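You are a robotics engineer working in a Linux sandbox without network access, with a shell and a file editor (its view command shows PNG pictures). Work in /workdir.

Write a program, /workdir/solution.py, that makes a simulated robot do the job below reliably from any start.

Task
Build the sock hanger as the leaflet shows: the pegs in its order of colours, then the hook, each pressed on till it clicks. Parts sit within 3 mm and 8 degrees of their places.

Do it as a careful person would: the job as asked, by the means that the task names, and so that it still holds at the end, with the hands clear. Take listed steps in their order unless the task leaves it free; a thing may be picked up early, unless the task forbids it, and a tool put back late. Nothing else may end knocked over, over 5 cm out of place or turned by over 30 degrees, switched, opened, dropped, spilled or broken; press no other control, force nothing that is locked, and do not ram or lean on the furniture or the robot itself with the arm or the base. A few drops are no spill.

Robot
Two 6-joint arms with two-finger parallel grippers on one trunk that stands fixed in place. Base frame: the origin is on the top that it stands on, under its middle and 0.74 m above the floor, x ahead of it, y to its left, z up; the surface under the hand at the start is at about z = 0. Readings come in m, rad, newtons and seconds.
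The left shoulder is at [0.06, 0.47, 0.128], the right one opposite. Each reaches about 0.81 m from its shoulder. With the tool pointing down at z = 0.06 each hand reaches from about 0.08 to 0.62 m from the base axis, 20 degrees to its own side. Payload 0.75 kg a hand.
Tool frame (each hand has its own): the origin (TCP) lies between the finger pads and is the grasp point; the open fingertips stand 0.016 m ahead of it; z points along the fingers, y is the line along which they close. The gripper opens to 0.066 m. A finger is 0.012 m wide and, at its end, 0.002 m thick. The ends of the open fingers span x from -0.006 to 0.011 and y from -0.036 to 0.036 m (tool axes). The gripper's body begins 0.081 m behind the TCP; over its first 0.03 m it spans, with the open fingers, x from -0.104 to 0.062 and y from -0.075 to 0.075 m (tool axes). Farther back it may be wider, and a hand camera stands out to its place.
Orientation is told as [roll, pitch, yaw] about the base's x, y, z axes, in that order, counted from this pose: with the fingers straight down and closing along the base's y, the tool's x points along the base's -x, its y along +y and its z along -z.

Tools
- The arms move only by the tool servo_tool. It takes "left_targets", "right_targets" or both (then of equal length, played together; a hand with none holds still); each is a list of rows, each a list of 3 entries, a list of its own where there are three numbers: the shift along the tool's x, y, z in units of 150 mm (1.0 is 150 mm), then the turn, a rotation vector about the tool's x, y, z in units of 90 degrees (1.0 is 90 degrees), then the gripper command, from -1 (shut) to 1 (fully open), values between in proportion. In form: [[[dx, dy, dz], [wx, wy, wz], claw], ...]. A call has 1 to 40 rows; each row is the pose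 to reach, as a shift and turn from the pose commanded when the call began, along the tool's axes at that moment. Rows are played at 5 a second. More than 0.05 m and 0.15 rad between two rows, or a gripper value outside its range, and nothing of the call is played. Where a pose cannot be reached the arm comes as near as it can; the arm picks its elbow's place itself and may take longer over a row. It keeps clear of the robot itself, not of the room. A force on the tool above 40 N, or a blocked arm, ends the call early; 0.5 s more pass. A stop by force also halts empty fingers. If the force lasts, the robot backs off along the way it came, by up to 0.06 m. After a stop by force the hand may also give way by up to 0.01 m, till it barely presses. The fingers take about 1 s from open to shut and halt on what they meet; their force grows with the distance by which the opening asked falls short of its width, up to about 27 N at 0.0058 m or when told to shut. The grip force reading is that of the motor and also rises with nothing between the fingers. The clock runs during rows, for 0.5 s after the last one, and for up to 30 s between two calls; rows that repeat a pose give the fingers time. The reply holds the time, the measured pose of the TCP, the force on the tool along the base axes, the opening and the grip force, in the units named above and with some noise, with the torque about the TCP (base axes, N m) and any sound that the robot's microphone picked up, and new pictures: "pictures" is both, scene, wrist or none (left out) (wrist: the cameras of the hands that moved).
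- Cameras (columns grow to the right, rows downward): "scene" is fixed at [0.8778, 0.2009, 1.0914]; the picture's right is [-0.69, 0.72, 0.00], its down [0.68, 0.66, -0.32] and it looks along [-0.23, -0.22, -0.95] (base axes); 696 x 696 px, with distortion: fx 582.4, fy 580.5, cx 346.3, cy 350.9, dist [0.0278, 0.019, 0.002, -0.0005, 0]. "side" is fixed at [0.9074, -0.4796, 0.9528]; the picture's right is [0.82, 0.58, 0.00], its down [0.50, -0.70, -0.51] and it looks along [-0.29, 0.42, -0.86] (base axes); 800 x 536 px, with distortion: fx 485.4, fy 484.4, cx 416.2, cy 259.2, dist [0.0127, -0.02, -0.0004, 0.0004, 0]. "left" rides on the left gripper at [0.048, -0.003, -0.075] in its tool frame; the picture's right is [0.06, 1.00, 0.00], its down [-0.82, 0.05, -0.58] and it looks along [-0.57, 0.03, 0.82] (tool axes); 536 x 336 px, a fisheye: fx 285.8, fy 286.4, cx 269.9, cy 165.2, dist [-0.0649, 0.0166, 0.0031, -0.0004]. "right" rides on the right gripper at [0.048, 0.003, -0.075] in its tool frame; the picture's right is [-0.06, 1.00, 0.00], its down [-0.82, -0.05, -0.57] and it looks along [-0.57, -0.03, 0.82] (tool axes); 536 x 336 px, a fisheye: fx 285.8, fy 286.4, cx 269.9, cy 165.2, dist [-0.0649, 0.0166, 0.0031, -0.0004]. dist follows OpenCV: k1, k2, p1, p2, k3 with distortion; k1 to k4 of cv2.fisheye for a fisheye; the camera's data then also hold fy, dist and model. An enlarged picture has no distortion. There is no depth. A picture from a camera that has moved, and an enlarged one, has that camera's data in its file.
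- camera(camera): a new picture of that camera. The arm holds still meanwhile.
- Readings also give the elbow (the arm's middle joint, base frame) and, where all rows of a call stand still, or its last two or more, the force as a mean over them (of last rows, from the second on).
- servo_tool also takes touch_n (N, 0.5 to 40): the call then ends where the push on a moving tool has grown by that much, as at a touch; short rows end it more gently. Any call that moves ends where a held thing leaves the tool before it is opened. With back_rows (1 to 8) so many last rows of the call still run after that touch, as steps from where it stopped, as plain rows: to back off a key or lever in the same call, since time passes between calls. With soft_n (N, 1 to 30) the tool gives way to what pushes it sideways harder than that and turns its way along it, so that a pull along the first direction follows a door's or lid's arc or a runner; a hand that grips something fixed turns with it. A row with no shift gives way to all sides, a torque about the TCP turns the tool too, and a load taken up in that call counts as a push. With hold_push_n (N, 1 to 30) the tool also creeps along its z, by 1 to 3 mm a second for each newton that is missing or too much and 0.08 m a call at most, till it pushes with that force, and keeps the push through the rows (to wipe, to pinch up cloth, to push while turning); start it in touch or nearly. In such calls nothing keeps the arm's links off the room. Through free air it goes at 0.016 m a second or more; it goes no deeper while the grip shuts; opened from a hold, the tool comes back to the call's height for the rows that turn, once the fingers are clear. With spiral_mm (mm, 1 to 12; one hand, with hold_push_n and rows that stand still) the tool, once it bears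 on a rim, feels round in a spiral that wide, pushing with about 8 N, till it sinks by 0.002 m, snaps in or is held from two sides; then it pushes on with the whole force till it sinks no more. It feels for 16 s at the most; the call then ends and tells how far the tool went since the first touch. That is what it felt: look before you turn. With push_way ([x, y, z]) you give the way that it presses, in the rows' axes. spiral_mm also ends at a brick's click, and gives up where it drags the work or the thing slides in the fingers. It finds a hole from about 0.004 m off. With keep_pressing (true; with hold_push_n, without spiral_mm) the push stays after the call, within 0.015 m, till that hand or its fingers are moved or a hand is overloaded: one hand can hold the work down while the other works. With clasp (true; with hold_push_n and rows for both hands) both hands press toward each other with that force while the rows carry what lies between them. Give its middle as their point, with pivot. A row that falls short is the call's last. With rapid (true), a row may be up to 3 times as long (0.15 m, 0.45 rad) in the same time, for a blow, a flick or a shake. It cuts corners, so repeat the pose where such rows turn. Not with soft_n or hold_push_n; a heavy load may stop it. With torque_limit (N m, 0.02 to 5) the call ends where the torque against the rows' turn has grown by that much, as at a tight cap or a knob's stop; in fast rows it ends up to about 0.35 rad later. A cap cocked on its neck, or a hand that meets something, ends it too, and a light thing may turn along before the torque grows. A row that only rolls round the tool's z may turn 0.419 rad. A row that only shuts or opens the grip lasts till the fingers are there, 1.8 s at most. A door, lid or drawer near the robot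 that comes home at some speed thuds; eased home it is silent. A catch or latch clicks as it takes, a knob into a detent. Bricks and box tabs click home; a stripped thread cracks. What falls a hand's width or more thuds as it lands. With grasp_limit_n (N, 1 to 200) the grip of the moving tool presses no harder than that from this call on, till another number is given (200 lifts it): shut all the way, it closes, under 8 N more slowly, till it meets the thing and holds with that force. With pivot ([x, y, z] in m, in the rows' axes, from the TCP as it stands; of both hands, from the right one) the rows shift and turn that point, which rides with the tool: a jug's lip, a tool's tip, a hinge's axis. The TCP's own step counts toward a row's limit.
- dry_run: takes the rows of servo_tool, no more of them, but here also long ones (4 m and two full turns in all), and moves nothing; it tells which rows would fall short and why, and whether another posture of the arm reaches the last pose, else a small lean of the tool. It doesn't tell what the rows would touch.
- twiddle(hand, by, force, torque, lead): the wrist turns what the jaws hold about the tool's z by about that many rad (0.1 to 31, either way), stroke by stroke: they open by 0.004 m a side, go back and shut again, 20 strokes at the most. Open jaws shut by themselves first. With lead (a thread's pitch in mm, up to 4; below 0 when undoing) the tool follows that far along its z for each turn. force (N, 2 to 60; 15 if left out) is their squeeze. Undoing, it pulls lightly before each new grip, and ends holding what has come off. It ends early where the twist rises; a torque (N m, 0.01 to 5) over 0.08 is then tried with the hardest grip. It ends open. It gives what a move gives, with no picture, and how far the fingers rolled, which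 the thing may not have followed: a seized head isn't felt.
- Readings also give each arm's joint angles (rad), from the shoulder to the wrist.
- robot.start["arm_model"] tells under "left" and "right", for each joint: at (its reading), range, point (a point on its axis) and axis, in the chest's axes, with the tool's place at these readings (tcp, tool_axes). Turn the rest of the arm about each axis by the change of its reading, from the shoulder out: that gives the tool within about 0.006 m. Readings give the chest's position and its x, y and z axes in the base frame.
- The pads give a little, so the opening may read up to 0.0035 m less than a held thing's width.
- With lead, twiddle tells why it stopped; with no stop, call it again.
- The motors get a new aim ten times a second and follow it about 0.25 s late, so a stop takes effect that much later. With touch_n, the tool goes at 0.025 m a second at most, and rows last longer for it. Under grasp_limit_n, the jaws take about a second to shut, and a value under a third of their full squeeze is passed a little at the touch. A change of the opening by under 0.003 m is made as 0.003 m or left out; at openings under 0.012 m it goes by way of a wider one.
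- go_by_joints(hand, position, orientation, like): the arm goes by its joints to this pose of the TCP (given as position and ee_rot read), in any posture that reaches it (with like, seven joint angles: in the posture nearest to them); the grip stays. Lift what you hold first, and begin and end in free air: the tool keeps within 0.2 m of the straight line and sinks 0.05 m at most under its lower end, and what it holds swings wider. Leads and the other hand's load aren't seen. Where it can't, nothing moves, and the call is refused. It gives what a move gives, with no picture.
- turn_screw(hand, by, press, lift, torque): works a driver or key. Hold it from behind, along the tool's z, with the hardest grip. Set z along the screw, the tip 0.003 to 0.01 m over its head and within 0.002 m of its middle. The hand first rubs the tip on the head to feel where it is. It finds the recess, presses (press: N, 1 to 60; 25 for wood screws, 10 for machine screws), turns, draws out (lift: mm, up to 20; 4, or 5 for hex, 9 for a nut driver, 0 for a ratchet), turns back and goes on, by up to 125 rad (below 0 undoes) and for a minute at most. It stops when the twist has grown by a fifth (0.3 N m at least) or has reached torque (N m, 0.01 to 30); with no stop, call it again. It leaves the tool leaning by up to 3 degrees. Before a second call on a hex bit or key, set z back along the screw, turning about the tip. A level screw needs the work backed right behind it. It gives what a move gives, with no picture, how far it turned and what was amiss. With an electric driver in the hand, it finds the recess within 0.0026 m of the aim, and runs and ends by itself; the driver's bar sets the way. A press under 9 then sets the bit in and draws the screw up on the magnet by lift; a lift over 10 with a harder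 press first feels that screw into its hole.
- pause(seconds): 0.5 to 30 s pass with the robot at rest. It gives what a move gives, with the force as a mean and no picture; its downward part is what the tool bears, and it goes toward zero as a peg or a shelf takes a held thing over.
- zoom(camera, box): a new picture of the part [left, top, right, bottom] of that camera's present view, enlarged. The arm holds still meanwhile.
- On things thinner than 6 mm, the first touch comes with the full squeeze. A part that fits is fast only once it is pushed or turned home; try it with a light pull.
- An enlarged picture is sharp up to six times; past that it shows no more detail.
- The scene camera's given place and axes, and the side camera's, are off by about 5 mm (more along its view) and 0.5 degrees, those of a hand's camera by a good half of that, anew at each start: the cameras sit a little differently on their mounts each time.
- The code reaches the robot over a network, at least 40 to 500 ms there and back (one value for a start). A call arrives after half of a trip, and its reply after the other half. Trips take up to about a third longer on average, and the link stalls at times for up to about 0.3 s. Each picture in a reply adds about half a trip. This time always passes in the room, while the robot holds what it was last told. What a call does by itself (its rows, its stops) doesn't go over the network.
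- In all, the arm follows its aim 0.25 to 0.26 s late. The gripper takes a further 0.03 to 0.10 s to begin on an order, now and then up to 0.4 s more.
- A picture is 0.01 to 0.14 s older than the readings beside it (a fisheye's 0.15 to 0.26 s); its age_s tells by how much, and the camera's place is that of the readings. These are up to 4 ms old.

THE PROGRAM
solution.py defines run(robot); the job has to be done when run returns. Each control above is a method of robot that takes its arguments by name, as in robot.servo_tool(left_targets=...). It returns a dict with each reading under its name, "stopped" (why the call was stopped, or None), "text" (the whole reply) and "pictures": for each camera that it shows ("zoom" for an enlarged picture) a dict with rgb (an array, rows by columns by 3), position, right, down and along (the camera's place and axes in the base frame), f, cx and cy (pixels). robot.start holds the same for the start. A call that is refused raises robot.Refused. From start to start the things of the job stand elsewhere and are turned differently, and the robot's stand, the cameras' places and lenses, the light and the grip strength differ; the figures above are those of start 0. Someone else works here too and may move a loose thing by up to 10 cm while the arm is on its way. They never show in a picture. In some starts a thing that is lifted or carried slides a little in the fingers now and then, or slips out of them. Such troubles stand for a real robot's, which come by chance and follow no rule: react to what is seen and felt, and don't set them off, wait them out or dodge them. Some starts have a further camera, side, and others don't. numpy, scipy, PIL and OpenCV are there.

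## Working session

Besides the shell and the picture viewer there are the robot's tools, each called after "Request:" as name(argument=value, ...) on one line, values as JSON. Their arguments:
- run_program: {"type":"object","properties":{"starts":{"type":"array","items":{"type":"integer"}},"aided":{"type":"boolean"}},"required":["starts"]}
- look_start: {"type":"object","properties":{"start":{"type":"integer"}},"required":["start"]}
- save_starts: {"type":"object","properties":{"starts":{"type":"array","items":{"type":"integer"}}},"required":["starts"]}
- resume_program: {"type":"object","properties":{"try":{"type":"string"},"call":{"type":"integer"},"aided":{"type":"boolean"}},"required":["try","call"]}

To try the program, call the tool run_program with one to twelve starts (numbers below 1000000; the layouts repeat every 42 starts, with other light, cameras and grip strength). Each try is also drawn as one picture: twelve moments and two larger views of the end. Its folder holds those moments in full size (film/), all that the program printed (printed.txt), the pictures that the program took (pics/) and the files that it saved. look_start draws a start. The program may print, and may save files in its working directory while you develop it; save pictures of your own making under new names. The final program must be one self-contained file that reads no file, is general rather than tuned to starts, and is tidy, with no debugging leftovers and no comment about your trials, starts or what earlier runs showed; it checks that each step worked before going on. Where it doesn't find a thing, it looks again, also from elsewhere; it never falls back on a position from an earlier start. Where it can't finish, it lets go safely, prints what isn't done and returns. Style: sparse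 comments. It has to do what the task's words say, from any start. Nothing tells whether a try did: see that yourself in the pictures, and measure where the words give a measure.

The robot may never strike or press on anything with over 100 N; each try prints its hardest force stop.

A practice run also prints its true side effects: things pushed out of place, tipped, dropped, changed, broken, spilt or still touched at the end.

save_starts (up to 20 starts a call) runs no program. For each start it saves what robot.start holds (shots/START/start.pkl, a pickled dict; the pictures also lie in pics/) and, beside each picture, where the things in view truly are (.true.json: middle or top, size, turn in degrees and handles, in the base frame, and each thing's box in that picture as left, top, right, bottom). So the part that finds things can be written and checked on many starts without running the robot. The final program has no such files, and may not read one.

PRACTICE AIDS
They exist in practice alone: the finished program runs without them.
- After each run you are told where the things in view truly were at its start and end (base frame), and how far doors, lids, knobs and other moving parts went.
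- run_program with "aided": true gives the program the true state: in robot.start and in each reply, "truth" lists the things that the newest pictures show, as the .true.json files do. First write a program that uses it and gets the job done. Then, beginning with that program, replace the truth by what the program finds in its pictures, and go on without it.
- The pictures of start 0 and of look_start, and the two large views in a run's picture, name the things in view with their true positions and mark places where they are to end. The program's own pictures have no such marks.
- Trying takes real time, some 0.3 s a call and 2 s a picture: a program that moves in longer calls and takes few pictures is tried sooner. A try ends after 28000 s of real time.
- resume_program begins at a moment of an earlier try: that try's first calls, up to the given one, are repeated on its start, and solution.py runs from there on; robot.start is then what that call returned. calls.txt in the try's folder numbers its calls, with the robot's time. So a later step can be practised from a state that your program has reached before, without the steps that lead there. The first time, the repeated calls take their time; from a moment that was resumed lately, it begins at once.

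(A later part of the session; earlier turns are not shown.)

```bash
cd /workdir; cat src/a_geom.py src/b_track.py src/c_shapes.py
```

```text
"""Builds the sock hanger: the pegs in the leaflet's order of colours, then the hook."""
import contextlib
import itertools

import cv2
import numpy as np
from scipy.optimize import linear_sum_assignment
from scipy.signal import find_peaks
from scipy.spatial import ConvexHull
from scipy.spatial.transform import Rotation

MM = 0.001
DEG = np.pi / 180
FINGERS_DOWN = np.diag([-1.0, 1.0, -1.0])
inv = np.linalg.inv
norm = np.linalg.norm


class Trouble(Exception):
    """A step did not work."""


# ---------------------------------------------------------------- poses

def pose(position=(0, 0, 0), turn=(0, 0, 0)):
    T = np.eye(4)
    T[:3, :3] = Rotation.from_rotvec(turn).as_matrix()
    T[:3, 3] = position
    return T


def flat_pose(x, y, z, yaw):
    return pose((x, y, z), (0, 0, yaw))


def raised(T, height):
    return pose((0, 0, height)) @ T


def swung(T, angle):
    """Turned about the vertical through its own origin."""
    return flat_pose(*T[:3, 3], angle) @ pose(-T[:3, 3]) @ T


def apply(T, points):
    return np.asarray(points) @ T[:3, :3].T + T[:3, 3]


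def turn_of(T):
    return Rotation.from_matrix(T[:3, :3]).as_rotvec()


def yaw_of(T):
    return np.arctan2(T[1, 0], T[0, 0])


def apart(A, B):
    return norm(A[:2, 3] - B[:2, 3])


def wrap(angle):
    return (angle + np.pi) % (2 * np.pi) - np.pi


def between(A, B, share):
    T = A @ pose(turn=share * turn_of(inv(A) @ B))
    T[:3, 3] = A[:3, 3] + share * (B[:3, 3] - A[:3, 3])
    return T


def box_distance(points, low, high):
    outside = np.maximum(low - points, points - high)
    return (norm(np.maximum(outside, 0), axis=1) + np.minimum(outside.max(1), 0)).min()


class Chain:
    """Kinematics and bulk of one arm."""

    LINK = ((-0.024, -0.052, -0.024), (0.32, 0.052, 0.024))
    HAND = [((-0.104, -0.075, -0.12), (0.062, 0.075, -0.07)), ((-0.03, -0.04, -0.22), (0.03, 0.04, -0.03))]

    def __init__(self, start, side):
        model = start["arm_model"][side]
        chest = np.eye(4)
        chest[:3, :3] = np.array(start["chest axes"]).T
        chest[:3, 3] = start["chest position"]
        self.used = [i for i, axis in enumerate(model["axis"]) if norm(axis) > 0.5]
        self.zero = np.array(model["at"])[self.used]
        self.limits = np.array(model["range"])[self.used]
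        self.points = apply(chest, model["point"])[self.used]
        self.axes = np.array(model["axis"])[self.used] @ chest[:3, :3].T
        self.axes /= norm(self.axes, axis=1, keepdims=True)
        tool_turn = Rotation.from_matrix(np.array(model["tool_axes"]).T).as_rotvec()
        self.tool = chest @ pose(model["tcp"], tool_turn)
        self.shoulder = self.points[1]
        self.upper = norm(self.points[2] - self.points[1])
        self.fore = norm(self.points[4] - self.points[2])
        self.hand = norm(self.tool[:3, 3] - self.points[4])

    def forward(self, angles):
        """The tool's pose and its Jacobian."""
        T, points, axes = np.eye(4), [], []
        for point, axis, angle in zip(self.points, self.axes, angles - self.zero):
            points.append(apply(T, point))
            axes.append(T[:3, :3] @ axis)
            step = pose(turn=axis * angle)
            step[:3, 3] = point - step[:3, :3] @ point
            T = T @ step
        T = T @ self.tool
        return T, np.hstack([np.cross(axes, T[:3, 3] - points), axes]).T

    def solve(self, goal, angles):
        for _ in range(40):
            T, jacobian = self.forward(angles)
            error = np.r_[goal[:3, 3] - T[:3, 3], turn_of(goal @ inv(T))]
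            if norm(error) < 1e-6:
                break
            step = np.linalg.solve(jacobian.T @ jacobian + 1e-5 * np.eye(6), jacobian.T @ error)
            angles = angles + step / max(1, abs(step).max() / 0.2)
        return angles

    def span(self, tool):
        """From the shoulder to the wrist."""
        return tool[:3, 3] - self.hand * tool[:3, 2] - self.shoulder

    def headings(self, tool):
        """Which way the arm points, and how far the hand is rolled from that."""
        bearing = np.arctan2(*self.span(tool)[1::-1])
        return bearing, wrap(np.arctan2(-tool[0, 1], tool[1, 1]) - bearing)

    def margin(self, tool, obstacle):
        """How far the arm stays from the obstacle's points and from its own limits."""
        span = self.span(tool)
        length = norm(span)
        spare = min(2 * (0.6 - length), length - 0.2, 0.1 * (2.85 - abs(self.headings(tool)[1])))
        if spare < 0:
            return spare
        side = np.array([-span[1], span[0], 0]) / norm(span[:2])
        along = (length ** 2 + self.upper ** 2 - self.fore ** 2) / (2 * length)
        elbow = (along * span + np.sqrt(self.upper ** 2 - along ** 2) * np.cross(span, side)) / length
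        spare = min(spare, 0.1 * (np.arccos(tool[:3, 2] @ (span - elbow) / self.fore) - 0.2))
        for link, taper in ((-elbow, 0), (span - elbow, 0.11)):
            axis = link / norm(link)
            points = (obstacle - self.shoulder - elbow) @ np.array([axis, side, np.cross(axis, side)]).T
            points[:, 1] = abs(points[:, 1]) + taper * points[:, 0].clip(0, 0.2)
            spare = min(spare, box_distance(points, *self.LINK))
        points = apply(inv(tool), obstacle)
        return min(spare, *(box_distance(points, *box) for box in self.HAND))


# ---------------------------------------------------------------- fitting shapes to pictures

class Solid:
    """A convex body between two outlines; level is how strongly it shows in its cue map."""

    def __init__(self, low, high, level=1.0, weight=1.0):
        low, high = np.array(low, float) * MM, np.array(high, float) * MM
        self.corners = np.vstack([low, high])
        self.planes = np.unique(np.round(ConvexHull(self.corners).equations, 7), axis=0)
        self.edges = [*zip(low, np.roll(low, 1, 0)), *zip(high, np.roll(high, 1, 0)), *zip(low, high)]
        self.level, self.weight = level, weight

    def moved(self, T):
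        return Solid(*np.split(apply(T, self.corners) / MM, 2), self.level, self.weight)


class Shape:
    """Several solids, with sample points along their edges. A glossy shape's edges may show either way."""

    def __init__(self, solids, spacing=1.0, glossy=False):
        self.solids, self.glossy = solids, glossy
        self.planes = np.zeros((len(solids), max(len(s.planes) for s in solids), 4), np.float32)
        self.planes[..., 3] = -1
        points, ways, weights = [], [], []
        for planes, solid in zip(self.planes, solids):
            planes[:len(solid.planes)] = solid.planes
            for a, b in solid.edges if solid.weight else []:
                count = int(norm(b - a) / (spacing * MM) * solid.weight)
                for share in (np.arange(count) + 1) / (count + 1):
                    points.append(a + share * (b - a))
                    ways.append((b - a) / norm(b - a))
                    weights.append(solid.weight)
        self.points, self.ways, self.weights = np.array(points), np.array(ways), np.array(weights)
        self.levels = np.array([s.level for s in solids] + [0.0])
        self.corners = np.vstack([s.corners for s in solids])
        self.middle = (self.corners.min(0) + self.corners.max(0)) * (0.5, 0.5, 0)

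    def cast(self, T, origin, rays):
        """For each ray the distance, the solid (-1: none) and the normal of the face that it hits."""
        planes = self.planes
        start = planes[..., :3] @ apply(inv(T), origin).astype(np.float32) + planes[..., 3]
        slope = planes[..., :3] @ (rays @ T[:3, :3]).T.astype(np.float32)
        slope[abs(slope) < 1e-9] = 1e-9
        cross = -start[..., None] / slope
        entries = np.where(slope < 0, cross, -np.inf)
        entry = entries.max(1)
        entry[(entry > np.where(slope > 0, cross, np.inf).min(1)) | (entry < 0)] = np.inf
        solid, each = entry.argmin(0), np.arange(len(rays))
        distance = entry[solid, each]
        normal = planes[solid, entries[solid, :, each].argmax(1), :3]
        missed = np.isinf(distance)
        return distance, np.where(missed, -1, solid), normal * ~missed[:, None]


class View:
    """A picture with its camera."""

    def __init__(self, picture, T=None):
        self.rgb = picture["rgb"].astype(np.float32)
        self.size = np.array(self.rgb.shape[1::-1])
        self.focal = np.array([picture["f"], picture.get("fy", picture["f"])])
        self.centre = np.array([picture["cx"], picture["cy"]]) - 0.5
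        self.fisheye = np.r_[picture["dist"][::-1], 1] if picture.get("model") == "fisheye" else None
        if T is None:
            axes = np.array([picture["right"], picture["down"], picture["along"]]).T
            T = pose(picture["position"], Rotation.from_matrix(axes).as_rotvec())
        self.T = T

    def project(self, points):
        x, y, z = np.moveaxis((points - self.T[:3, 3]) @ self.T[:3, :3], -1, 0)
        if self.fisheye is None:
            scale = 1 / np.maximum(z, 1e-4)
        else:
            r = np.hypot(x, y) + 1e-12
            angle = np.minimum(np.arctan2(r, z), 1.5)
            scale = angle * np.polyval(self.fisheye, angle ** 2) / r
        return np.stack([x * scale, y * scale], -1) * self.focal + self.centre

    def shows(self, pixels, margin=2):
        inside = ((pixels > margin) & (pixels < self.size - 1 - margin)).all(-1)
        if self.fisheye is not None:
            inside &= norm((pixels - self.centre) / self.focal, axis=-1) < 0.95
        return inside


def sample(image, pixels):
    pixels = pixels.astype(np.float32)
    return cv2.remap(image, pixels[..., 0], pixels[..., 1], cv2.INTER_LINEAR, borderMode=cv2.BORDER_REPLICATE)


def blur(image, sigma):
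    return cv2.GaussianBlur(image, (0, 0), sigma)


class Outline:
    """The edge points of a shape that a view shows; step is the rise of the cue across each."""

    def __init__(self, shape, T, view, covers=(), most=1200):
        origin = view.T[:3, 3]
        points = apply(T, shape.points)
        index = np.flatnonzero(view.shows(view.project(points)))
        self.stride = len(index) // (2 * most) + 1
        index = index[::self.stride]
        points = points[index]
        distance = norm(points - origin, axis=1)
        rays = (points - origin) / distance[:, None]
        across = np.cross(rays, shape.ways[index] @ T[:3, :3].T)
        keep = norm(across, axis=1) > 0.25
        across /= norm(across, axis=1, keepdims=True) + 1e-9
        (d0, s0, n0), (d1, s1, n1) = (shape.cast(T, origin, rays + across * (side / distance[:, None]))
                                      for side in (-0.05 * MM, 0.05 * MM))
        d0, d1 = np.minimum(d0, 9), np.minimum(d1, 9)
        keep &= abs(np.minimum(d0, d1) - distance) < 0.6 * MM
        keep &= ((n0 * n1).sum(1) < 0.6) | (abs(d0 - d1) > 2 * MM)
        for (cover, place), side in itertools.product(covers, (-0.6 * MM, 0.6 * MM)):
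            wide = rays + across * (side / distance[:, None])
            keep &= cover.cast(place, origin, wide)[0] > distance - 0.5 * MM
        self.view, self.index = view, index[keep]
        self.points, self.weights = shape.points[self.index], shape.weights[self.index]
        self.pixels = view.project(points[keep])
        normals = view.project((points + across * 0.1 * MM)[keep]) - self.pixels
        self.scale = norm(normals, axis=1) / (0.1 * MM)
        self.normals = normals / norm(normals, axis=1, keepdims=True)
        self.step = (shape.levels[s1] - shape.levels[s0])[keep]

    def offsets(self, T):
        return ((self.view.project(apply(T, self.points)) - self.pixels) * self.normals).sum(1)

    def find_edges(self, image, reach):
        """Notes the three clearest edges within reach (pixels) of each point, in a cue map or a picture."""
        signed = image.ndim == 2
        pitch = max(0.5, reach / 12)
        steps = np.arange(-reach - 2 * pitch, reach + 2.01 * pitch, pitch)
        line = self.pixels[:, None] + steps[None, :, None] * self.normals[:, None]
        along = self.normals[:, None, ::-1] * (1, -1) * max(1.0, pitch)
        profile = sum(sample(image, line + k * along) for k in (-1, 0, 1)) / 3
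        slope = profile[:, 2:] - profile[:, :-2]
        slope = slope * np.where(abs(self.step) > 0.5, self.step, 0)[:, None] if signed else norm(slope, axis=2)
        before, here, after = slope[:, :-2], slope[:, 1:-1], slope[:, 2:]
        peaks = np.where((here > before) & (here >= after), here, 0).clip(0)
        places = steps[2:-2] + pitch * (after - before) / np.maximum(4 * here - 2 * before - 2 * after, 1e-6)
        best = np.argsort(-peaks, 1)[:, :3]
        peaks = np.take_along_axis(peaks, best, 1)
        self.found = np.take_along_axis(places, best, 1).clip(-2 * reach, 2 * reach)
        clear = 0.06 if signed else 5.0
        self.clarity = peaks ** 2 / (peaks ** 2 + clear ** 2) * np.sqrt(peaks / (peaks[:, :1] + 1e-9))

    def match(self, T, width):
        """Each point's distance from its likeliest edge, and how well that fits."""
        gaps = self.found - self.offsets(T)[:, None]
        fits = self.clarity / (1 + (gaps / width) ** 2) ** 2
        best = fits.argmax(1)[:, None]
        return np.take_along_axis(gaps, best, 1)[:, 0], np.take_along_axis(fits, best, 1)[:, 0]


class Fit:
    """The pose of a shape in one or more views, within a spread about a guess."""

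    def __init__(self, shape, guess, views, cue, spread, covers=(), pivot=np.eye(4)):
        self.shape, self.views, self.covers = shape, views, covers
        self.cues = [cue(view) for view in views]
        self.base, self.back = guess @ pivot, inv(pivot)
        self.spread = np.array(spread) * np.repeat([MM, DEG], 3)
        self.x = np.zeros(6)
        self.quality = self.evidence = 0.0

    def at(self, x):
        return self.base @ pose(x[:3], x[3:]) @ self.back

    @property
    def T(self):
        return self.at(self.x)

    def outlines(self, most):
        pairs = [(Outline(self.shape, self.T, view, self.covers, most), cue)
                 for view, cue in zip(self.views, self.cues)]
        return [pair for pair in pairs if len(pair[0].points) > 12]

    def search(self, reach, turn, pitch):
        """Tries all shifts and turns in the shape's plane."""
        shifts = np.arange(-reach, reach + pitch / 2, pitch)
        shifts = np.array([(x, y, 0) for x in shifts for y in shifts])
        best = (0, self.x)
        for outline, cue in self.outlines(300)[:1]:
            cue = blur(cue, max(0.6, 0.35 * pitch * np.median(outline.scale)))
            used = (abs(outline.step) > 0.5) | self.shape.glossy
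            across = (outline.normals * np.copysign(0.7 * pitch * outline.scale, outline.step)[:, None])[used]
            for angle in np.linspace(-turn, turn, 2 * int(turn / (2.5 * DEG)) + 1) if used.any() else []:
                x = self.x + [0, 0, 0, 0, 0, angle]
                points = apply(self.at(x), outline.points[used])
                pixels = outline.view.project(points + (shifts @ self.base[:3, :3].T)[:, None])
                rise = sample(cue, pixels + across) - sample(cue, pixels - across)
                rise = abs(rise) if self.shape.glossy else rise
                score = (np.tanh(4 * rise) * outline.view.shows(pixels)).mean(1)
                if score.max() > best[0]:
                    best = (score.max(), x + np.r_[shifts[score.argmax()], 0, 0, 0])
        self.x = best[1]
        return self

    def refine(self, reaches=(4, 2, 1)):
        """Closes in on the cue's edges within these reaches (mm), then on all edges of the picture."""
        for reach in [*reaches, 0, 0]:
            pairs = self.outlines(400 if reach else 1000)
            for outline, cue in pairs:
                outline.reach = max(2.0, (reach or 0.45) * MM * np.median(outline.scale))
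                image = cue if reach and not self.shape.glossy else outline.view.rgb
                outline.find_edges(blur(image, max(0.7, outline.reach / 10)), outline.reach)
            self.last = [outline for outline, _ in pairs]
            for share in (0.9, 0.6, 0.45, 0.35):
                self.adjust(share)
        fits = [o.match(self.T, 0.6 * o.reach)[1][abs(o.step) > 0.5] for o in self.last]
        self.quality = sum(f.sum() for f in fits) / (sum(map(len, fits)) + 10)
        self.evidence = sum(o.stride * (f - 0.35).sum() for o, f in zip(self.last, fits))
        return self

    def persist(self, good, reaches=(3, 1.5, 1)):
        """Refines from ever more distant first guesses until the fit is good, and keeps the best."""
        steps = np.diag([3 * MM, 2 * MM, 4 * MM, 7 * DEG, 8 * DEG, 4 * DEG])[[4, 2, 0, 3]]
        best = (-1, 0, self.x)
        for self.x in [self.x, *(self.x + k * step for n in (1, 2, 3.5) for step in steps for k in (n, -n))]:
            self.refine(reaches)
            best = max(best, (self.quality, self.evidence, self.x), key=lambda result: result[0])
            if self.quality > good:
                break
        self.quality, self.evidence, self.x = best
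        return self

    def adjust(self, share):
        normal, pull = np.diag(self.spread ** -2.0), -self.x / self.spread ** 2
        T = self.T
        nudged = [self.at(self.x + 1e-5 * way) for way in np.eye(6)]
        for outline in self.last:
            width = share * outline.reach
            gaps, fits = outline.match(T, width)
            jacobian = (np.array([outline.offsets(N) for N in nudged]) - outline.offsets(T)) / 1e-5
            weighted = jacobian * fits * outline.weights / (2 * width) ** 2
            normal, pull = normal + weighted @ jacobian.T, pull + weighted @ gaps
        self.x = self.x + np.linalg.solve(normal, pull)


# ---------------------------------------------------------------- the things (mm)
# A part's origin is under the middle of its socket, the frame's under its middle stud.
# Their x points the way that the mounted pegs hang.

HUES = {"red": 0, "orange": 30, "yellow": 53, "green": 132, "teal": 180, "blue": 221, "purple": 267}
PLATE, STUD_TOP = 4.1, 16.5
STUD_HEIGHT = (STUD_TOP - PLATE) * MM
STUDS = [(0, 50 * k) for k in range(-3, 4)] + [(-62, 0)]
SEATS = [pose(np.array([x, y, PLATE]) * MM) for x, y in STUDS]
PAD = np.array([3.3, 0, 12]) * MM


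def rectangle(x0, x1, y0, y1):
    return np.array([(x0, y0), (x1, y0), (x1, y1), (x0, y1)])


def layer(outline, z):
    return [(x, y, z) for x, y in outline]


def prism(outline, low, high, **kind):
    return Solid(layer(outline, low), layer(outline, high), **kind)


def socket_walls(length, width, hole_length, hole_width):
    a, b, c, d = length / 2, width / 2, hole_length / 2, hole_width / 2
    return [rectangle(-a, -c, -b, b), rectangle(c, a, -b, b), rectangle(-c, c, -b, -d), rectangle(-c, c, d, b)]


def peg_solids(x=0, y=0, z=0, level=1.0, weight=1.0):
    jaw = np.array([(10.4, 4.6), (10.4, 8.35), (34, 8.35), (52, 7.15), (64, 3.5), (64, 0), (34, 0)])
    head = [prism(wall + (x, y), z, z + 13, level=level, weight=weight)
            for wall in socket_walls(20.9, 16.9, 12.7, 8.7)]
    return head + [prism(jaw * (1, side) + (x, y), z + 0.2, z + 11.7, level=level, weight=0.6 * weight)
                   for side in (-1, 1)]


def hook_solids():
    solids = [prism(wall, 0, 13) for wall in socket_walls(22.9, 22.9, 12.7, 12.7)]
    bend = [(-50.2 + 24 * np.cos(a), 24 * np.sin(a)) for a in np.linspace(50, 290, 11) * DEG]
    spine = np.array([(-11.4, 0), (-20.3, 0), *bend])
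    ways = np.diff(spine, axis=0)
    ways /= norm(ways, axis=1, keepdims=True)
    mitres = np.vstack([ways[:1], ways]) + np.vstack([ways, ways[-1:]])
    mitres = 2 * mitres[:, ::-1] * (1, -1) / (mitres ** 2).sum(1, keepdims=True)
    rings = [[(*(point + 4.3 * np.cos(a) * mitre), 4.6 + 4.3 * np.sin(a)) for a in np.arange(22.5, 360, 45) * DEG]
             for point, mitre in zip(spine, mitres)]
    return solids + [Solid(a, b, weight=0.5) for a, b in zip(rings, rings[1:])]


def frame_solids(pegs=0):
    """The frame with its first so many pegs on."""
    strut = np.array([(-67.5, 17), (-57.7, 17), (-23, 132), (-23, 164)])
    bars = [(rectangle(-17, 12.6, -167.7, 167.7), PLATE), (rectangle(-23.75, -16.15, -167.7, 167.7), 10.5),
            (rectangle(-79.6, -20, -17.7, 17.7), PLATE), (strut, 8.8), (strut * (1, -1), 8.8)]
    solids = [prism(outline, 0.5, top, weight=0.4) for outline, top in bars]
    for k, (x, y) in enumerate(STUDS):
        if k < pegs:
            solids += peg_solids(x, y, PLATE, level=0.2, weight=0.5)
            continue
        half = 3.9 if k < len(HUES) else 5.9
        foot, top = (rectangle(c - 5.9, 5.9 - c, c - half, half - c) + (x, y) for c in (0, 1.15))
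        solids += [prism(foot, PLATE, 15, level=0.2), Solid(layer(foot, 15), layer(top, STUD_TOP), level=0.2)]
    return solids


def leaflet_face(across, up):
    """Points of the printed side; across runs from -1 to 1 as it is read, up from 0 to 1."""
    across, up = np.meshgrid(across, up)
    return np.stack([96.5 - 150 * up, 210 * across, 4 + 260 * up], -1) * MM


def leaflet_shape():
    face = leaflet_face([-1, 1], [0, 1]).reshape(4, 3)[[0, 1, 3, 2]] / MM
    return Shape([Solid(face, face - (1, 0, 0))], 4)


def fingers(opening, length=30):
    tip = np.array(layer(rectangle(-1.9, 8.5, 0.4, 1.4), 16))
    taper = (np.array(layer(rectangle(-10.4, 14.7, 2.3, 13.8), -14)) - tip) / 30
    solids = [Solid(*[(end + (0, opening / MM / 2, 0)) * (1, side, 1) for end in (tip, tip + length * taper)])
              for side in (-1, 1)]
    for solid in solids:
        del solid.edges[4:8]
    return Shape(solids, 0.5)


def whiteness(view):
    grey = view.rgb.min(2)
    return 1.5 * grey / np.percentile(grey, 98)


def darkness(view):
    return -np.log(view.rgb.max(2) + 15)


def hue_and_saturation(rgb):
    return cv2.split(cv2.cvtColor(np.float32(rgb) + 10, cv2.COLOR_RGB2HSV))[:2]


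def colour_cue(hue):
    def cue(view):
        hues, saturation = hue_and_saturation(blur(view.rgb, 0.6))
        return np.maximum(saturation - 0.15, 0) / 0.4 * np.exp(-(wrap((hues - hue) * DEG) / (22 * DEG)) ** 4)
    return cue


class Part:
    def __init__(self, label, on_side=False):
        self.label, self.is_hook, self.on_side = label, label == "hook", on_side
        self.name = label if self.is_hook else f"{label} peg"
        solids = hook_solids() if self.is_hook else peg_solids()
        if on_side:
            solids = [solid.moved(pose((0, 6.5 * MM, 8.45 * MM), (90 * DEG, 0, 0))) for solid in solids]
        self.shape = Shape(solids, 0.5, glossy=self.is_hook)
        self.cue = darkness if self.is_hook else colour_cue(HUES[label])
        self.width, self.tip_height = np.array((22.8, 4.5) if self.is_hook else (13, 6) if on_side else (16.8, 3.2)) * MM

    def grip(self, lean, facing=0):
        """The tool's pose in the part's axes, with the fingers leaning away from the hand's camera."""
        height = self.tip_height + (4 * np.cos(lean) + 5.5 * abs(np.sin(lean))) * MM
        return flat_pose(0, 0, height, facing) @ pose(turn=(0, np.pi - lean, 0)) @ pose(-PAD)
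```

```bash
cd /workdir; cat src/d_arm.py src/e_survey.py
```

```text
# ---------------------------------------------------------------- the arms

WIDE_OPEN = 0.066


class Arm:
    """An arm whose joints sag and stick, steered by its readings and its hand camera."""

    PLAY = np.array([0.005, 0.012, 0.006, 0.002, 0.001, 0.004])
    STIFFNESS = np.array([100.0, 250.0, 250.0, 80.0, 80.0, 30.0])

    def __init__(self, robot, side):
        self.robot, self.side = robot, side
        self.sign = 1 if side == "left" else -1
        self.chain = Chain(robot.start, side)
        self.reply, self.sounds = robot.start, ""
        self.mount = inv(self.read) @ View(robot.start["pictures"][side]).T
        self.error, self.has_seen_frame = np.zeros((2, 3)), False
        self.aim, self.slack, self.bias = self.angles, np.zeros(6), np.zeros(6)
        self.opening = self.reading("gripper_width")

    def call(self, control, **arguments):
        try:
            reply = getattr(self.robot, control)(**arguments)
        except self.robot.Refused as refusal:
            raise Trouble(f"the {self.side} arm refused: {refusal}") from refusal
        self.sounds += str(reply.get("heard") or "")
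        return reply

    def reading(self, name):
        return np.array(self.reply[f"{self.side}_{name}"])

    @property
    def angles(self):
        return self.reading("joint angles")[self.chain.used]

    @property
    def push(self):
        return self.reading("force")[2]

    @property
    def read(self):
        T = pose(self.reading("position"))
        T[:3, :3] = Rotation.from_euler("xyz", self.reading("ee_rot")).as_matrix() @ FINGERS_DOWN
        return T

    @property
    def T(self):
        """Where the tool is, with what the camera has shown of the readings' error."""
        return self.erring(self.read, self.error)

    def erring(self, T, error):
        shift, turn = apply(flat_pose(0, 0, 0, self.chain.headings(T)[0]), error)
        return pose(T[:3, 3] + shift, turn) @ pose(-T[:3, 3]) @ T

    def correct(self, seen, actual):
        T, read = actual @ inv(seen) @ self.T, self.read
        error = [T[:3, 3] - read[:3, 3], turn_of(T @ inv(read))]
        self.error = apply(flat_pose(0, 0, 0, -self.chain.headings(read)[0]), error)

    def look(self):
        pictures = [self.call("camera", camera=self.side)["pictures"][self.side],
                    self.call("zoom", camera=self.side, box=[150, 10, 390, 240])["pictures"]["zoom"]]
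        return [View(picture, self.T @ self.mount) for picture in pictures]

    def cover(self):
        return fingers(self.reading("gripper_width"), 60), self.T

    def calibrate(self):
        """Finds how the camera sits on the hand from the open fingers in its picture."""
        for x, y, z in ((0.45, 0.4, 0.12), (0.36, 0.45, 0.1), (0.5, 0.33, 0.1), (0.45, 0.5, 0.16)):
            shape = fingers(self.reading("gripper_width"))
            fit = Fit(shape, self.T, self.look(), darkness, (3, 3, 3, 0.3, 0.3, 0.3))
            if fit.search(9 * MM, 0, MM).refine((3, 2, 1)).quality > 0.6:
                self.mount = inv(fit.T) @ self.T @ self.mount
                return
            self.travel(pose((x, y * self.sign, z), (0, np.pi, 0)))
        raise Trouble(f"the {self.side} camera does not show its fingers")

    def anchor(self):
        """Orders the present pose anew by its joints, so that the aim is known."""
        read = self.read
        orientation = Rotation.from_matrix(read[:3, :3] @ FINGERS_DOWN).as_euler("xyz")
        self.reply = self.call("go_by_joints", hand=self.side, position=read[:3, 3].tolist(),
                               orientation=orientation.tolist(), like=self.reading("joint angles").tolist())
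        self.aim, self.bias = self.chain.solve(read, self.angles), np.zeros(6)

    def play(self, aims, rest=2):
        claw = float(np.clip(2 * self.opening / WIDE_OPEN - 1, -1, 1))
        aims = [*aims, *[aims[-1]] * rest]
        while aims:
            batch, aims = aims[:40], aims[40:]
            origin = inv(self.chain.forward(self.aim)[0])
            steps = [origin @ self.chain.forward(aim)[0] for aim in batch]
            rows = [[(step[:3, 3] / 0.15).tolist(), (turn_of(step) / (90 * DEG)).tolist(), claw] for step in steps]
            self.reply = self.call("servo_tool", **{f"{self.side}_targets": rows})
            self.aim = batch[-1]
            if self.reply["stopped"]:
                self.aim = self.aim_for(self.T, self.angles)
                raise Trouble(f"the {self.side} arm was stopped: {self.reply['stopped']}")

    def set_fingers(self, opening):
        self.opening = opening
        self.play([self.aim])

    def ramp(self, aim, pace=10 * MM, start=None):
        start = self.aim if start is None else start
        move = inv(self.chain.forward(start)[0]) @ self.chain.forward(aim)[0]
        count = int(max(norm(move[:3, 3]) / pace, norm(turn_of(move)) / 0.1)) + 1
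        return list(np.linspace(start, aim, count + 1)[1:])

    def sag(self, T):
        return np.array([0, 0.04 * norm(self.chain.span(T)[:2]), 0.009, 0, 0, 0])

    def aim_for(self, goal, near):
        read = self.erring(goal, -self.error)
        wrist = self.chain.span(read)
        read[:3, 3] -= wrist * max(0, 1 - 0.603 / norm(wrist))
        return self.chain.solve(read, near) - self.sag(read)

    def path(self, start, goal, pace, bow=(0, 0, 0)):
        """Poses along a line that bows out by so much; the hand rolls the way that its joint allows."""
        swing = sum(self.chain.headings(goal)) - sum(self.chain.headings(start))
        unswung = swung(goal, -swing)
        turn = abs(swing) + norm(turn_of(inv(start) @ unswung))
        count = int(max((norm(goal[:3, 3] - start[:3, 3]) + norm(bow)) / pace, turn / 0.09)) + 1
        return [pose(np.multiply(bow, np.sin(np.pi * share))) @ swung(between(start, unswung, share), share * swing)
                for share in np.linspace(0, 1, count + 1)[1:]]

    def travel(self, goal, obstacle=None, pace=30 * MM):
        """Moves along the straightest line that keeps clear of the obstacle."""
        path = self.path(self.T, goal, pace)
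        if obstacle is not None:
            bows = sorted(itertools.product((0, 0.04, 0.08, -0.04), (0,), (0, 0.04, 0.08)), key=norm)
            path = max((self.path(self.T, goal, pace, bow) for bow in bows),
                       key=lambda poses: round(min(0.04, *(self.chain.margin(T, obstacle) for T in poses)), 3))
        aims = [self.aim]
        for T in path:
            aims += self.ramp(self.aim_for(T, aims[-1]), 40 * MM, aims[-1])
        self.play(aims[1:])
        for step in np.diff(aims, axis=0):
            self.slack = np.clip(self.slack + step, -self.PLAY, self.PLAY)

    def rise(self, height):
        self.travel(raised(self.T, height), pace=15 * MM)

    def park(self, obstacle=None, far=False):
        goal = pose((0.25, 0.7 * self.sign, 0.2) if far else (0.37, 0.6 * self.sign, 0.16), (0, np.pi, 0))
        if norm(goal[:3, 3] - self.T[:3, 3]) > 0.06:
            self.opening = WIDE_OPEN
            self.travel(goal, obstacle, 38 * MM)
            self.anchor()

    def nudge(self, goal):
        """A short, exact move: each joint is aimed beyond its goal by what it sags and sticks."""
        T = self.T
        pad = apply(T, PAD)
        jacobian = self.chain.forward(self.angles)[1]
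        jacobian[:3] += np.cross(jacobian[3:].T, pad - T[:3, 3]).T
        tolerance = np.array([0.2 * MM, 0.2 * MM, 0.4 * MM, 0.8 * DEG, 0.8 * DEG, 0.5 * DEG])
        error = np.r_[apply(goal, PAD) - pad, turn_of(goal @ inv(T))] / tolerance
        jacobian /= tolerance[:, None]
        step = np.linalg.solve(jacobian.T @ jacobian + np.eye(6) / 0.06 ** 2, jacobian.T @ error)
        at_rest = self.angles - self.sag(T)
        self.bias += 0.2 * (self.aim - self.slack - at_rest - self.bias)
        self.slack = self.PLAY * np.clip(step / 0.003, -1, 1)
        start = at_rest + self.bias + self.slack
        self.play(self.ramp(start + step, 6 * MM, start))

    def bear_down(self, force):
        """Adds a force straight down by aiming each joint as far beyond as it yields."""
        lever = self.chain.forward(self.angles)[1][2]
        self.play(self.ramp(self.aim - force * lever / self.STIFFNESS, 3 * MM))

    def ease(self):
        """Takes the push off the tool where it is."""
        self.play(self.ramp(self.aim_for(raised(self.T, -MM), self.aim), 5 * MM))


# ---------------------------------------------------------------- the table, seen by a fixed camera

CELL = 2 * MM
GRID = np.stack(np.meshgrid(np.arange(0.1, 0.8, CELL), np.arange(-0.66, 0.66, CELL), 10 * MM), -1)[:, :, 0]


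def cells(points):
    return (points[..., :2] - GRID[0, 0, :2]) / CELL


def stamp(size, outlines):
    mask = np.zeros(size, np.uint8)
    for outline in outlines:
        cv2.fillConvexPoly(mask, cv2.convexHull(np.int32(outline * 16)), 1, shift=4)
    return mask


def grown(mask, radius):
    return cv2.dilate(mask, cv2.getStructuringElement(cv2.MORPH_ELLIPSE, (2 * radius + 1,) * 2))


class Survey:
    def __init__(self, robot, camera):
        self.robot, self.camera, self.too_high = robot, camera, 0.0
        self.view = self.close_up(np.array([(x, y, z) for x, z in ((0, 0.3), (0.75, 0)) for y in (-0.6, 0.6)]))
        self.leaflet = self.find_leaflet()
        self.too_high = self.leaflet[2, 3]
        self.leaflet, self.view.T = raised(self.leaflet, -self.too_high), raised(self.view.T, -self.too_high)
        self.pixels = self.view.project(GRID)
        self.bare = self.bare_table()
        face = leaflet_face(np.linspace(-1, 1, 22), np.linspace(0, 1, 16))
        self.obstacle = apply(self.leaflet, face.reshape(-1, 3))
        printed = grown(stamp(self.view.rgb.shape[:2], [self.view.project(self.obstacle)]), 2)
        self.table = stamp(self.bare.shape, [cv2.findNonZero(self.bare)]) > sample(printed, self.pixels)

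    def close_up(self, points):
        whole = View(self.robot.start["pictures"][self.camera])
        pixels = whole.project(points)
        middle = np.clip((pixels.min(0) + pixels.max(0)) / 2, 0, whole.size)
        half = np.maximum(np.ptp(pixels, axis=0) / 2 + 14, 48)
        box = np.clip([middle - half, middle + half], 0, whole.size).astype(int)
        view = View(self.robot.zoom(camera=self.camera, box=box.ravel().tolist())["pictures"]["zoom"])
        view.T = raised(view.T, -self.too_high)
        return view

    def bare_table(self):
        red, green, blue = cv2.split(np.log(blur(sample(self.view.rgb, self.pixels), 1) + 8))
        tint = np.dstack([(green - (red + blue) / 2) / 0.05, (red - blue) / 0.16, green / 0.9])
        shown = self.view.shows(self.pixels)
        usual = np.median(tint[shown & (norm(GRID - (0.48, 0, 0), axis=2) < 0.2)], 0)
        alike = np.uint8(shown & (norm(tint - usual, axis=2) < 1.1))
        _, labels, stats, _ = cv2.connectedComponentsWithStats(cv2.medianBlur(alike, 5))
        return np.uint8(labels == 1 + stats[1:, cv2.CC_STAT_AREA].argmax())

    def room(self, *ignored):
        """How far each cell is from the nearest thing outside the ignored outlines."""
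        free = self.bare | grown(stamp(self.bare.shape, map(cells, ignored)), 4)
        return cv2.distanceTransform(cv2.medianBlur(free, 7), cv2.DIST_L2, 5) * CELL

    def matches(self, shape, image, count):
        """The poses at which the shape, seen from above, stands out most in the image."""
        plan = sample(image, self.pixels)
        corners = [solid.corners - shape.middle for solid in shape.solids]
        radius = int(norm(np.vstack(corners)[:, :2], axis=1).max() / CELL) + 6
        yaws = np.linspace(-np.pi, np.pi, int(1.3 * radius), endpoint=False)
        scores = []
        for yaw in yaws:
            outlines = [apply(flat_pose(0, 0, 0, yaw), points)[:, :2] / CELL + radius for points in corners]
            inside = stamp((2 * radius + 1,) * 2, outlines)
            around = grown(inside, 4) - grown(inside, 1)
            scores.append(cv2.filter2D(plan, -1, np.float32(inside / inside.sum() - around / around.sum())))
        best, found = np.max(scores, 0) * self.table, []
        for _ in range(count):
            cell = np.unravel_index(best.argmax(), best.shape)
            middle = flat_pose(*GRID[cell][:2], 0, yaws[np.argmax([score[cell] for score in scores])])
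            found.append(middle @ pose(-shape.middle))
            best *= 1 - grown(stamp(best.shape, [cells(apply(middle, 1.4 * np.vstack(corners)))]), 1)
        return found

    def confirm(self, name, shapes, cue, guesses, turns=(0,), tilt=0.1):
        """The best fit of any of the shapes in a close-up, at the first guess where one fits."""
        for guess in guesses:
            views, fits = [self.close_up(apply(guess, shapes[0].corners))], []
            for shape, turn in itertools.product(shapes, turns):
                turned = guess @ flat_pose(*shape.middle, turn) @ pose(-shape.middle)
                fit = Fit(shape, turned, views, cue, (8, 8, 0.1, tilt, tilt, 8), pivot=pose(shape.middle))
                fits.append(fit.search(8 * MM, 8 * DEG, MM).persist(0.65 if tilt > 1 else -1, (2, 1)))
            best = max(fits, key=lambda fit: fit.quality)
            if best.quality > 0.38:
                return best
        raise Trouble(f"the {self.camera} camera does not show the {name}")

    def find_leaflet(self):
        shape, spread = leaflet_shape(), (99, 99, 8, 0.3, 0.3, 30)
        rough = Fit(shape, pose((0.2, 0, 0)), [self.view], whiteness, spread).search(0.18, 30 * DEG, 15 * MM)
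        page = self.close_up(apply(rough.refine((25, 15)).T, shape.corners))
        fit = Fit(shape, rough.T, [page], whiteness, spread).refine((12, 6, 3))
        if fit.quality < 0.3:
            raise Trouble(f"the {self.camera} camera does not show the leaflet")
        return fit.T

    def read_order(self):
        """The pegs' colours from left to right in the leaflet's view from above."""
        panel = apply(self.leaflet, leaflet_face(np.linspace(0.24, 0.99, 320), np.linspace(0.02, 0.25, 140)))
        page = self.close_up(panel.reshape(-1, 3))
        rgb = sample(page.rgb, page.project(panel))
        rgb *= 220 / np.percentile(rgb, 70, (0, 1))
        vivid = np.maximum(hue_and_saturation(rgb)[1] - 0.2, 0)
        profile = blur(vivid, 3).sum(0)
        columns = find_peaks(profile, distance=20, prominence=0.1 * profile.max())[0][-len(HUES):]
        if len(columns) < len(HUES):
            raise Trouble(f"the {self.camera} camera does not show the order of colours")
        colours = blur(rgb * vivid[..., None], 3).sum(0)[columns] / profile[columns, None]
        hues = hue_and_saturation(colours[:, None])[0]
        return [list(HUES)[k] for k in linear_sum_assignment(wrap((hues - list(HUES.values())) * DEG) ** 2)[1]]

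    def find_frame(self, shape):
        return self.confirm("frame", [shape], whiteness, self.matches(shape, whiteness(self.view), 2)).T

    def find_part(self, part):
        """The part as it lies, and its pose."""
        guesses = self.matches(part.shape, part.cue(self.view), 5)
        if part.is_hook:
            return part, self.confirm(part.name, [part.shape], part.cue, guesses).T
        jaws = np.array([(x, y, 11) for x in range(22, 33) for y in (-5, 5)]) * MM
        colours = sample(self.view.rgb, self.view.project(np.array([apply(T, jaws) for T in guesses])))
        hues, saturations = hue_and_saturation([np.median(colours, 1)])
        off = abs(wrap((hues[0] - HUES[part.label]) * DEG)) + (saturations[0] < 0.2)
        guesses = [guesses[k] for k in np.argsort(off + np.arange(5) * 3 * DEG) if off[k] < 14 * DEG]
        tipped = Part(part.label, on_side=True)
        fit = self.confirm(part.name, [part.shape, tipped.shape], part.cue, guesses, (0, np.pi))
        return part if fit.shape is part.shape else tipped, fit.T

    def check_seat(self, part, seat):
        off = inv(seat) @ self.confirm(f"{part.name} on its stud", [part.shape], part.cue, [seat]).T
        if norm(off[:2, 3]) > 3 * MM or abs(yaw_of(off)) > 8 * DEG:
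            raise Trouble(f"the {part.name} is out of place")
```

```bash
cd /workdir; cat src/f_plan.py src/g_job.py
```

```text
# ---------------------------------------------------------------- planning

AMPLE = 25 * MM
MOUNT_LEANS = np.arange(-5, 36, 5) * DEG
CARRY_LEANS = np.arange(-30, 31, 10) * DEG
# A peg on its side is laid down so far tipped that it falls flat.
TIPS = {False: [np.eye(4)], True: [pose((0, 0, 10 * MM), (roll * DEG, 0, 0)) for roll in (-52, 52)]}


class Planner:
    """Chooses arms, grips and places that keep the arms within reach and off the leaflet."""

    def __init__(self, arms, survey):
        self.arms, self.survey = arms, survey

    def margin(self, arm, *tools):
        return min(AMPLE, *(arm.chain.margin(tool, self.survey.obstacle) for tool in tools))

    def grips(self, part, leans, *places, facings=(0,)):
        """(score, arm, grip) for each way of holding the part at all these places, the best first."""
        ways = []
        for arm, lean, facing in itertools.product(self.arms, leans, facings):
            grip = part.grip(lean, facing)
            awkward = 2 * MM * abs(lean - 10 * DEG) + 2 * MM * facing
            ways.append((self.margin(arm, *(place @ grip for place in places)) - awkward, arm, grip))
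        return sorted(ways, key=lambda way: -way[0])

    @staticmethod
    def space(room, points):
        return sample(room, cells(points)[None]).min()

    def frame_place(self, shape, frame, home, part, place, seat):
        """Where the frame had best lie while this part is put on."""
        room = self.survey.room(apply(frame, shape.corners))
        best = (-np.inf, frame)
        steps = np.r_[-0.04:0.041:0.01, -0.12, -0.09, -0.06, 0.06, 0.09, 0.12].round(3)
        for shift in sorted(itertools.product(steps, steps, (0,)), key=norm):
            there = pose(shift) @ frame
            cost = 4 * MM * any(shift) + 0.04 * norm(shift) + 0.4 * max(0, norm(there[:2, 3] - home[:2, 3]) - 0.038)
            if AMPLE - cost < best[0] or any(shift) and self.space(room, apply(there, shape.points[::8])) < 6 * MM:
                continue
            score = max(self.grips(part, MOUNT_LEANS, there @ seat, place)[0][0],
                        self.grips(part, MOUNT_LEANS, there @ seat)[0][0] - 5 * MM) - cost
            best = max(best, (score, there), key=lambda option: option[0])
        return best[1]

    def bare_spots(self, part, place):
        """(space, pose) for the ways of laying the part between the arms, the roomiest first."""
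        room = self.survey.room(apply(place, part.shape.corners))
        spots = []
        for x, y in itertools.product(np.arange(0.28, 0.63, 0.0125), np.arange(-0.2, 0.21, 0.02)):
            for_fingers = self.space(room, np.array([(x, y)])) - 15 * MM
            for yaw in np.arange(-180, 180, 20) * DEG if for_fingers > 0 else []:
                spot = flat_pose(x, y, 0, yaw)
                space = min(for_fingers, self.space(room, apply(spot, part.shape.corners)), 35 * MM)
                spots.append((space - 2 * MM * abs(yaw), spot))
        return sorted(spots, key=lambda option: -option[0])

    def best_grip(self, ways, spot, floor, ceiling):
        best = (floor, None, None)
        for score, arm, grip in ways:
            if min(score, ceiling) > best[0]:
                score = min(score, ceiling, self.margin(arm, spot @ grip))
                best = max(best, (score, arm, grip), key=lambda way: way[0])
        return best

    def errand(self, part, place, seat, enough):
        """The arm and grip for the part, and the spot to lay it on if it cannot go straight to its seat."""
        score, arm, grip = (0, None, None) if part.on_side else self.grips(part, MOUNT_LEANS, seat, place)[0]
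        plan = (arm, grip, None) if score > 0 else None
        takers = self.grips(part, MOUNT_LEANS, seat)
        if plan is None or score < min(takers[0][0] - 5 * MM, enough):
            givers = self.grips(part, CARRY_LEANS, place, facings=(0, np.pi))
            floor = max(0, score + 4 * MM)
            for (space, spot), tip in itertools.product(self.bare_spots(part, place), TIPS[part.on_side]):
                ceiling = self.best_grip(takers, spot, floor, space)[0]
                floor, arm, grip = self.best_grip(givers, spot @ tip, floor, ceiling)
                plan = (arm, grip, spot @ tip) if arm else plan
            score = floor if plan and plan[2] is not None else score
        self.dbg = score
        if plan is None:
            raise Trouble(f"the {part.name} or its stud is out of reach")
        return plan

    def handle(self, parts, frame, there):
        """The mounted peg by which the frame is slid, with the arm and grip."""
        ways = [(score - MM * abs(k - 3), k, arm, grip) for k, part in enumerate(parts)
                for score, arm, grip in self.grips(part, MOUNT_LEANS, frame @ SEATS[k], there @ SEATS[k])[:1]]
        score, *way = max(ways, key=lambda way: way[0])
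        if score < 0:
            raise Trouble("the frame is out of reach")
        return way


# ---------------------------------------------------------------- handling

HOVER = 65 * MM


class Errand:
    """One arm's dealings with one part, from reaching for it until the hand is clear again."""

    def __init__(self, arm, part, survey, frame_shape, frame):
        self.arm, self.part, self.obstacle = arm, part, survey.obstacle
        self.frame_shape, self.frame = frame_shape, frame
        self.place = self.grip = self.held = self.error_at_pick_up = None

    def __enter__(self):
        return self

    def __exit__(self, *_):
        """Puts back what is still carried, lets go and takes the hand out of the way."""
        arm = self.arm
        if self.error_at_pick_up is not None and self.gripping():
            with contextlib.suppress(Trouble):
                arm.rise(max(0, HOVER - self.part_pose[2, 3]))
                arm.error = self.error_at_pick_up
                self.bring(self.place)
                self.lower(self.place)
        arm.set_fingers(max(arm.opening, self.part.width + 13 * MM))
        arm.travel(arm.T @ pose((0, 0, -20 * MM)), pace=10 * MM)
        arm.rise(50 * MM)
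        arm.park(self.obstacle)

    @property
    def part_pose(self):
        return self.arm.T @ self.held

    def gripping(self):
        return self.arm.opening == 0 and self.arm.reading("gripper_width") > 8 * MM

    def droop(self):
        return abs(turn_of(self.grip @ self.held)[1])

    def can_level(self, place):
        """Whether the hand has room to make up for how the part has turned in the fingers."""
        tool = place @ inv(self.held)
        return self.droop() < 8 * DEG or tool[2, 2] < -0.72 and self.arm.chain.margin(tool, self.obstacle) > 3 * MM

    def tool_over(self, place, height):
        return raised(place @ (inv(self.held) if self.can_level(place) else self.grip), height)

    def sight_loose(self, afresh=False):
        arm, part = self.arm, self.part
        fit = Fit(part.shape, self.place, arm.look(), part.cue, (12, 12, 8, 4, 4, 4), [arm.cover()])
        if afresh:
            fit.search(30 * MM, 10 * DEG, 1.2 * MM if part.is_hook else 2.5 * MM)
        if fit.persist(0.62).quality < 0.4:
            raise Trouble(f"the {part.name} is not where it was seen")
        if arm.has_seen_frame:
            self.place = fit.T
        else:
            arm.correct(fit.T, self.place)

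    def sight_held(self, views):
        arm, part = self.arm, self.part
        if not self.gripping():
            raise Trouble(f"the {part.name} has left the fingers")
        pads = pose((0, 0, 7 * MM), (90 * DEG, 0, 0))
        kept, slid = (Fit(part.shape, self.part_pose, views, part.cue, (4, 4, 2, 3, 3, pitch), [arm.cover()], pads)
                      for pitch in (6, 15))
        slid.search(9 * MM, 30 * DEG, 1.5 * MM)
        fit = max(kept.refine((1.5, 1)), slid.refine((3, 1.5, 1)), key=lambda fit: fit.quality)
        if fit.quality < 0.42:
            raise Trouble(f"the {part.name} sits badly in the fingers")
        self.held = inv(arm.T) @ fit.T

    def frame_fit(self, views, guess):
        covers = [self.arm.cover(), (self.part.shape, self.part_pose)]
        pivot = pose((inv(guess) @ self.part_pose)[:3, 3] * (1, 1, 0))
        return Fit(self.frame_shape, guess, views, whiteness, (12, 12, 6, 3, 3, 4), covers, pivot)

    def sight_frame(self, afresh=False):
        """Sees the held part and the frame in one picture. No other stud may fit better than the one expected."""
        views = self.arm.look()
        self.sight_held(views)
        fit = self.frame_fit(views, self.frame)
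        if afresh:
            fit.search(24 * MM, 7.5 * DEG, 3 * MM).refine((7, 4))
        fit.persist(0.55, (4, 2, 1))
        rivals = (self.frame_fit(views, fit.T @ pose((0, studs * 50 * MM, 0))).refine((1,))
                  for studs in (-2, -1, 1, 2) if afresh)
        if fit.quality < 0.35 or any(rival.evidence > 1.1 * fit.evidence + 10 for rival in rivals):
            raise Trouble("the frame is not where it was seen")
        self.arm.correct(fit.T, self.frame)

    def take(self, place, grip):
        arm, self.place, self.grip = self.arm, place, grip
        arm.travel(place @ grip @ pose((0, 0, -0.06)), self.obstacle)
        self.sight_loose(afresh=True)
        arm.opening = self.part.width + 15 * MM
        for _ in range(12):
            x, y, z = apply(inv(self.place) @ arm.T, PAD) - apply(grip, PAD)
            if abs(x) < 2.5 * MM and abs(y) < 2.5 * MM and -1.3 * MM < z < (5 if arm.push > 7 else 1.5) * MM:
                break
            height = 22 if z > 35 * MM or abs(y) > 4 * MM or arm.push > 12 else 5 if z > 10 * MM else 0
            arm.nudge(raised(self.place @ grip, height * MM))
            self.sight_loose()
        else:
            raise Trouble(f"the fingers did not get round the {self.part.name}")
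        self.held = pose((0, y * grip[1, 1], 0)) @ inv(arm.T) @ self.place
        arm.set_fingers(0)
        if abs(arm.reading("gripper_width") - self.part.width + MM) > 3 * MM:
            raise Trouble(f"the fingers did not shut on the {self.part.name}")

    def pick_up(self, place, grip):
        self.take(place, grip)
        self.error_at_pick_up = self.arm.error
        self.arm.rise(HOVER)
        self.sight_held(self.arm.look())
        if self.droop() > 13 * DEG or (self.grip @ self.held)[2, 3] < -4.5 * MM:
            raise Trouble(f"the {self.part.name} slid in the fingers")

    def bring(self, place):
        self.arm.travel(self.tool_over(place, HOVER), self.obstacle, 25 * MM)

    def lower(self, spot):
        for height in np.r_[25, 10:-16:-4] * MM:
            self.arm.nudge(self.tool_over(spot, height))
            if self.arm.push > 3.5 and self.part_pose[2, 3] > spot[2, 3] + height + 2 * MM:
                break
        self.error_at_pick_up = None
        self.arm.ease()

    def lay(self, spot):
        self.bring(spot)
        with contextlib.suppress(Trouble):
            self.sight_frame(afresh=True)
        self.lower(spot)

    def slide(self, shift):
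        place = pose(shift) @ self.place
        self.arm.travel(raised(place, 3 * MM) @ inv(self.held), pace=6 * MM)
        for height in (2 * MM, -MM):
            self.arm.nudge(raised(place, height) @ inv(self.held))

    def thread(self, seat):
        """Brings the socket over its stud and lowers it until the stud is inside."""
        self.bring(seat)
        self.sight_frame(afresh=True)
        for _ in range(30):
            x, y, z = (inv(seat) @ self.part_pose)[:3, 3]
            off = max(abs(x), abs(y))
            if z < STUD_HEIGHT - 3 * MM and off < 2 * MM:
                self.error_at_pick_up, self.arm.has_seen_frame = None, True
                return
            if not self.can_level(seat):
                raise Trouble(f"the {self.part.name} slid in the fingers")
            if off > 3 * MM or z > 30 * MM or self.arm.push > 14:
                height = STUD_HEIGHT + 9 * MM
            elif off > 1.5 * MM or z > STUD_HEIGHT + 6 * MM:
                height = STUD_HEIGHT + 3 * MM
            else:
                height = z - 7 * MM
            self.arm.nudge(self.tool_over(seat, height))
            self.sight_frame()
        raise Trouble(f"the {self.part.name} did not go over its stud")

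    def press(self):
        """Presses harder and harder until the part clicks."""
        arm = self.arm
        for _ in range(14):
            force = norm(arm.reading("force"))
            if "snap" in arm.sounds or force > 34:
                break
            arm.bear_down(5 if force < 22 else 2.5)
        arm.ease()
        if "snap" not in arm.sounds:
            raise Trouble(f"the {self.part.name} did not click")


# ---------------------------------------------------------------- the job

class Job:
    def __init__(self, robot):
        self.robot = robot
        self.arms = [Arm(robot, side) for side in ("right", "left")]
        self.cameras = [camera for camera in ("scene", "side") if camera in robot.start["pictures"]]
        self.mounted, self.passed_on = [], False
        self.survey = self.planner = self.shape = self.frame = self.home = None

    def look(self, find):
        """Surveys the table with each fixed camera in turn, then again with the arms farther aside."""
        self.shape = Shape(frame_solids(min(len(self.mounted), len(HUES))))
        for far, camera in itertools.product((False, True), self.cameras):
            try:
                for arm in self.arms:
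                    arm.park(far=far)
                self.survey = Survey(self.robot, camera)
                expected, self.frame = self.frame, self.survey.find_frame(self.shape)
                if expected is None or apart(self.frame, expected) > 25 * MM:
                    self.home = self.frame
                self.planner = Planner(self.arms, self.survey)
                return find(self.survey)
            except Trouble as trouble:
                last = trouble
        raise last

    def errand(self, arm, part):
        return Errand(arm, part, self.survey, self.shape, self.frame)

    def slide_frame(self, there):
        k, arm, grip = self.planner.handle(self.mounted[:len(HUES)], self.frame, there)
        with self.errand(arm, self.mounted[k]) as errand:
            errand.take(self.frame @ SEATS[k], grip)
            errand.slide(there[:3, 3] - self.frame[:3, 3])
            self.frame = there

    def advance(self, due, seat):
        """Looks afresh and does what is next: makes room, passes the part to the other arm, or presses it on."""
        part, place = self.look(lambda survey: survey.find_part(due))
        on_stud = apart(place, self.frame @ seat) < 5 * MM and abs(yaw_of(inv(self.frame) @ place)) < 8 * DEG
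        if self.mounted and not on_stud:
            there = self.planner.frame_place(self.shape, self.frame, self.home, part, place, seat)
            if apart(there, self.frame) > MM:
                return self.slide_frame(there)
        arm, grip, spot = self.planner.errand(part, place, self.frame @ seat, (4 if self.passed_on else 15) * MM)
        with self.errand(arm, part) as errand:
            if spot is not None:
                errand.pick_up(place, grip)
                errand.lay(spot)
                self.passed_on = True
            elif on_stud:
                errand.take(raised(self.frame @ seat, 4 * MM), grip)
                errand.press()
            else:
                errand.pick_up(place, grip)
                errand.thread(self.frame @ seat)
                errand.press()

    def mount(self, part, seat):
        self.passed_on = False
        for arm in self.arms:
            arm.sounds = ""
        for _ in range(12):
            try:
                self.advance(part, seat)
            except Trouble as trouble:
                print(f"Setback: {trouble}.")
            if any("snap" in arm.sounds for arm in self.arms):
                self.look(lambda survey: survey.check_seat(part, self.frame @ seat))
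                self.mounted.append(part)
                return
        raise Trouble(f"the {part.name} would not go on")

    def build(self):
        for arm in self.arms:
            arm.anchor()
            arm.park()
            arm.calibrate()
        order = [*self.look(Survey.read_order), "hook"]
        for name, seat in zip(order, SEATS):
            self.mount(Part(name), seat)
        if apart(self.frame, self.home) > 42 * MM:
            self.slide_frame(pose(0.6 * (self.home - self.frame)[:3, 3]) @ self.frame)
        self.look(lambda survey: [survey.check_seat(part, self.frame @ seat) for part, seat in zip(self.mounted, SEATS)])


def run(robot):
    job = Job(robot)
    try:
        job.build()
        print("The sock hanger is built.")
    except Trouble as trouble:
        done = [part.label for part in job.mounted]
        print(f"Not done: {trouble}. Still to go on:", ", ".join(n for n in [*HUES, "hook"] if n not in done) or "nothing")
```

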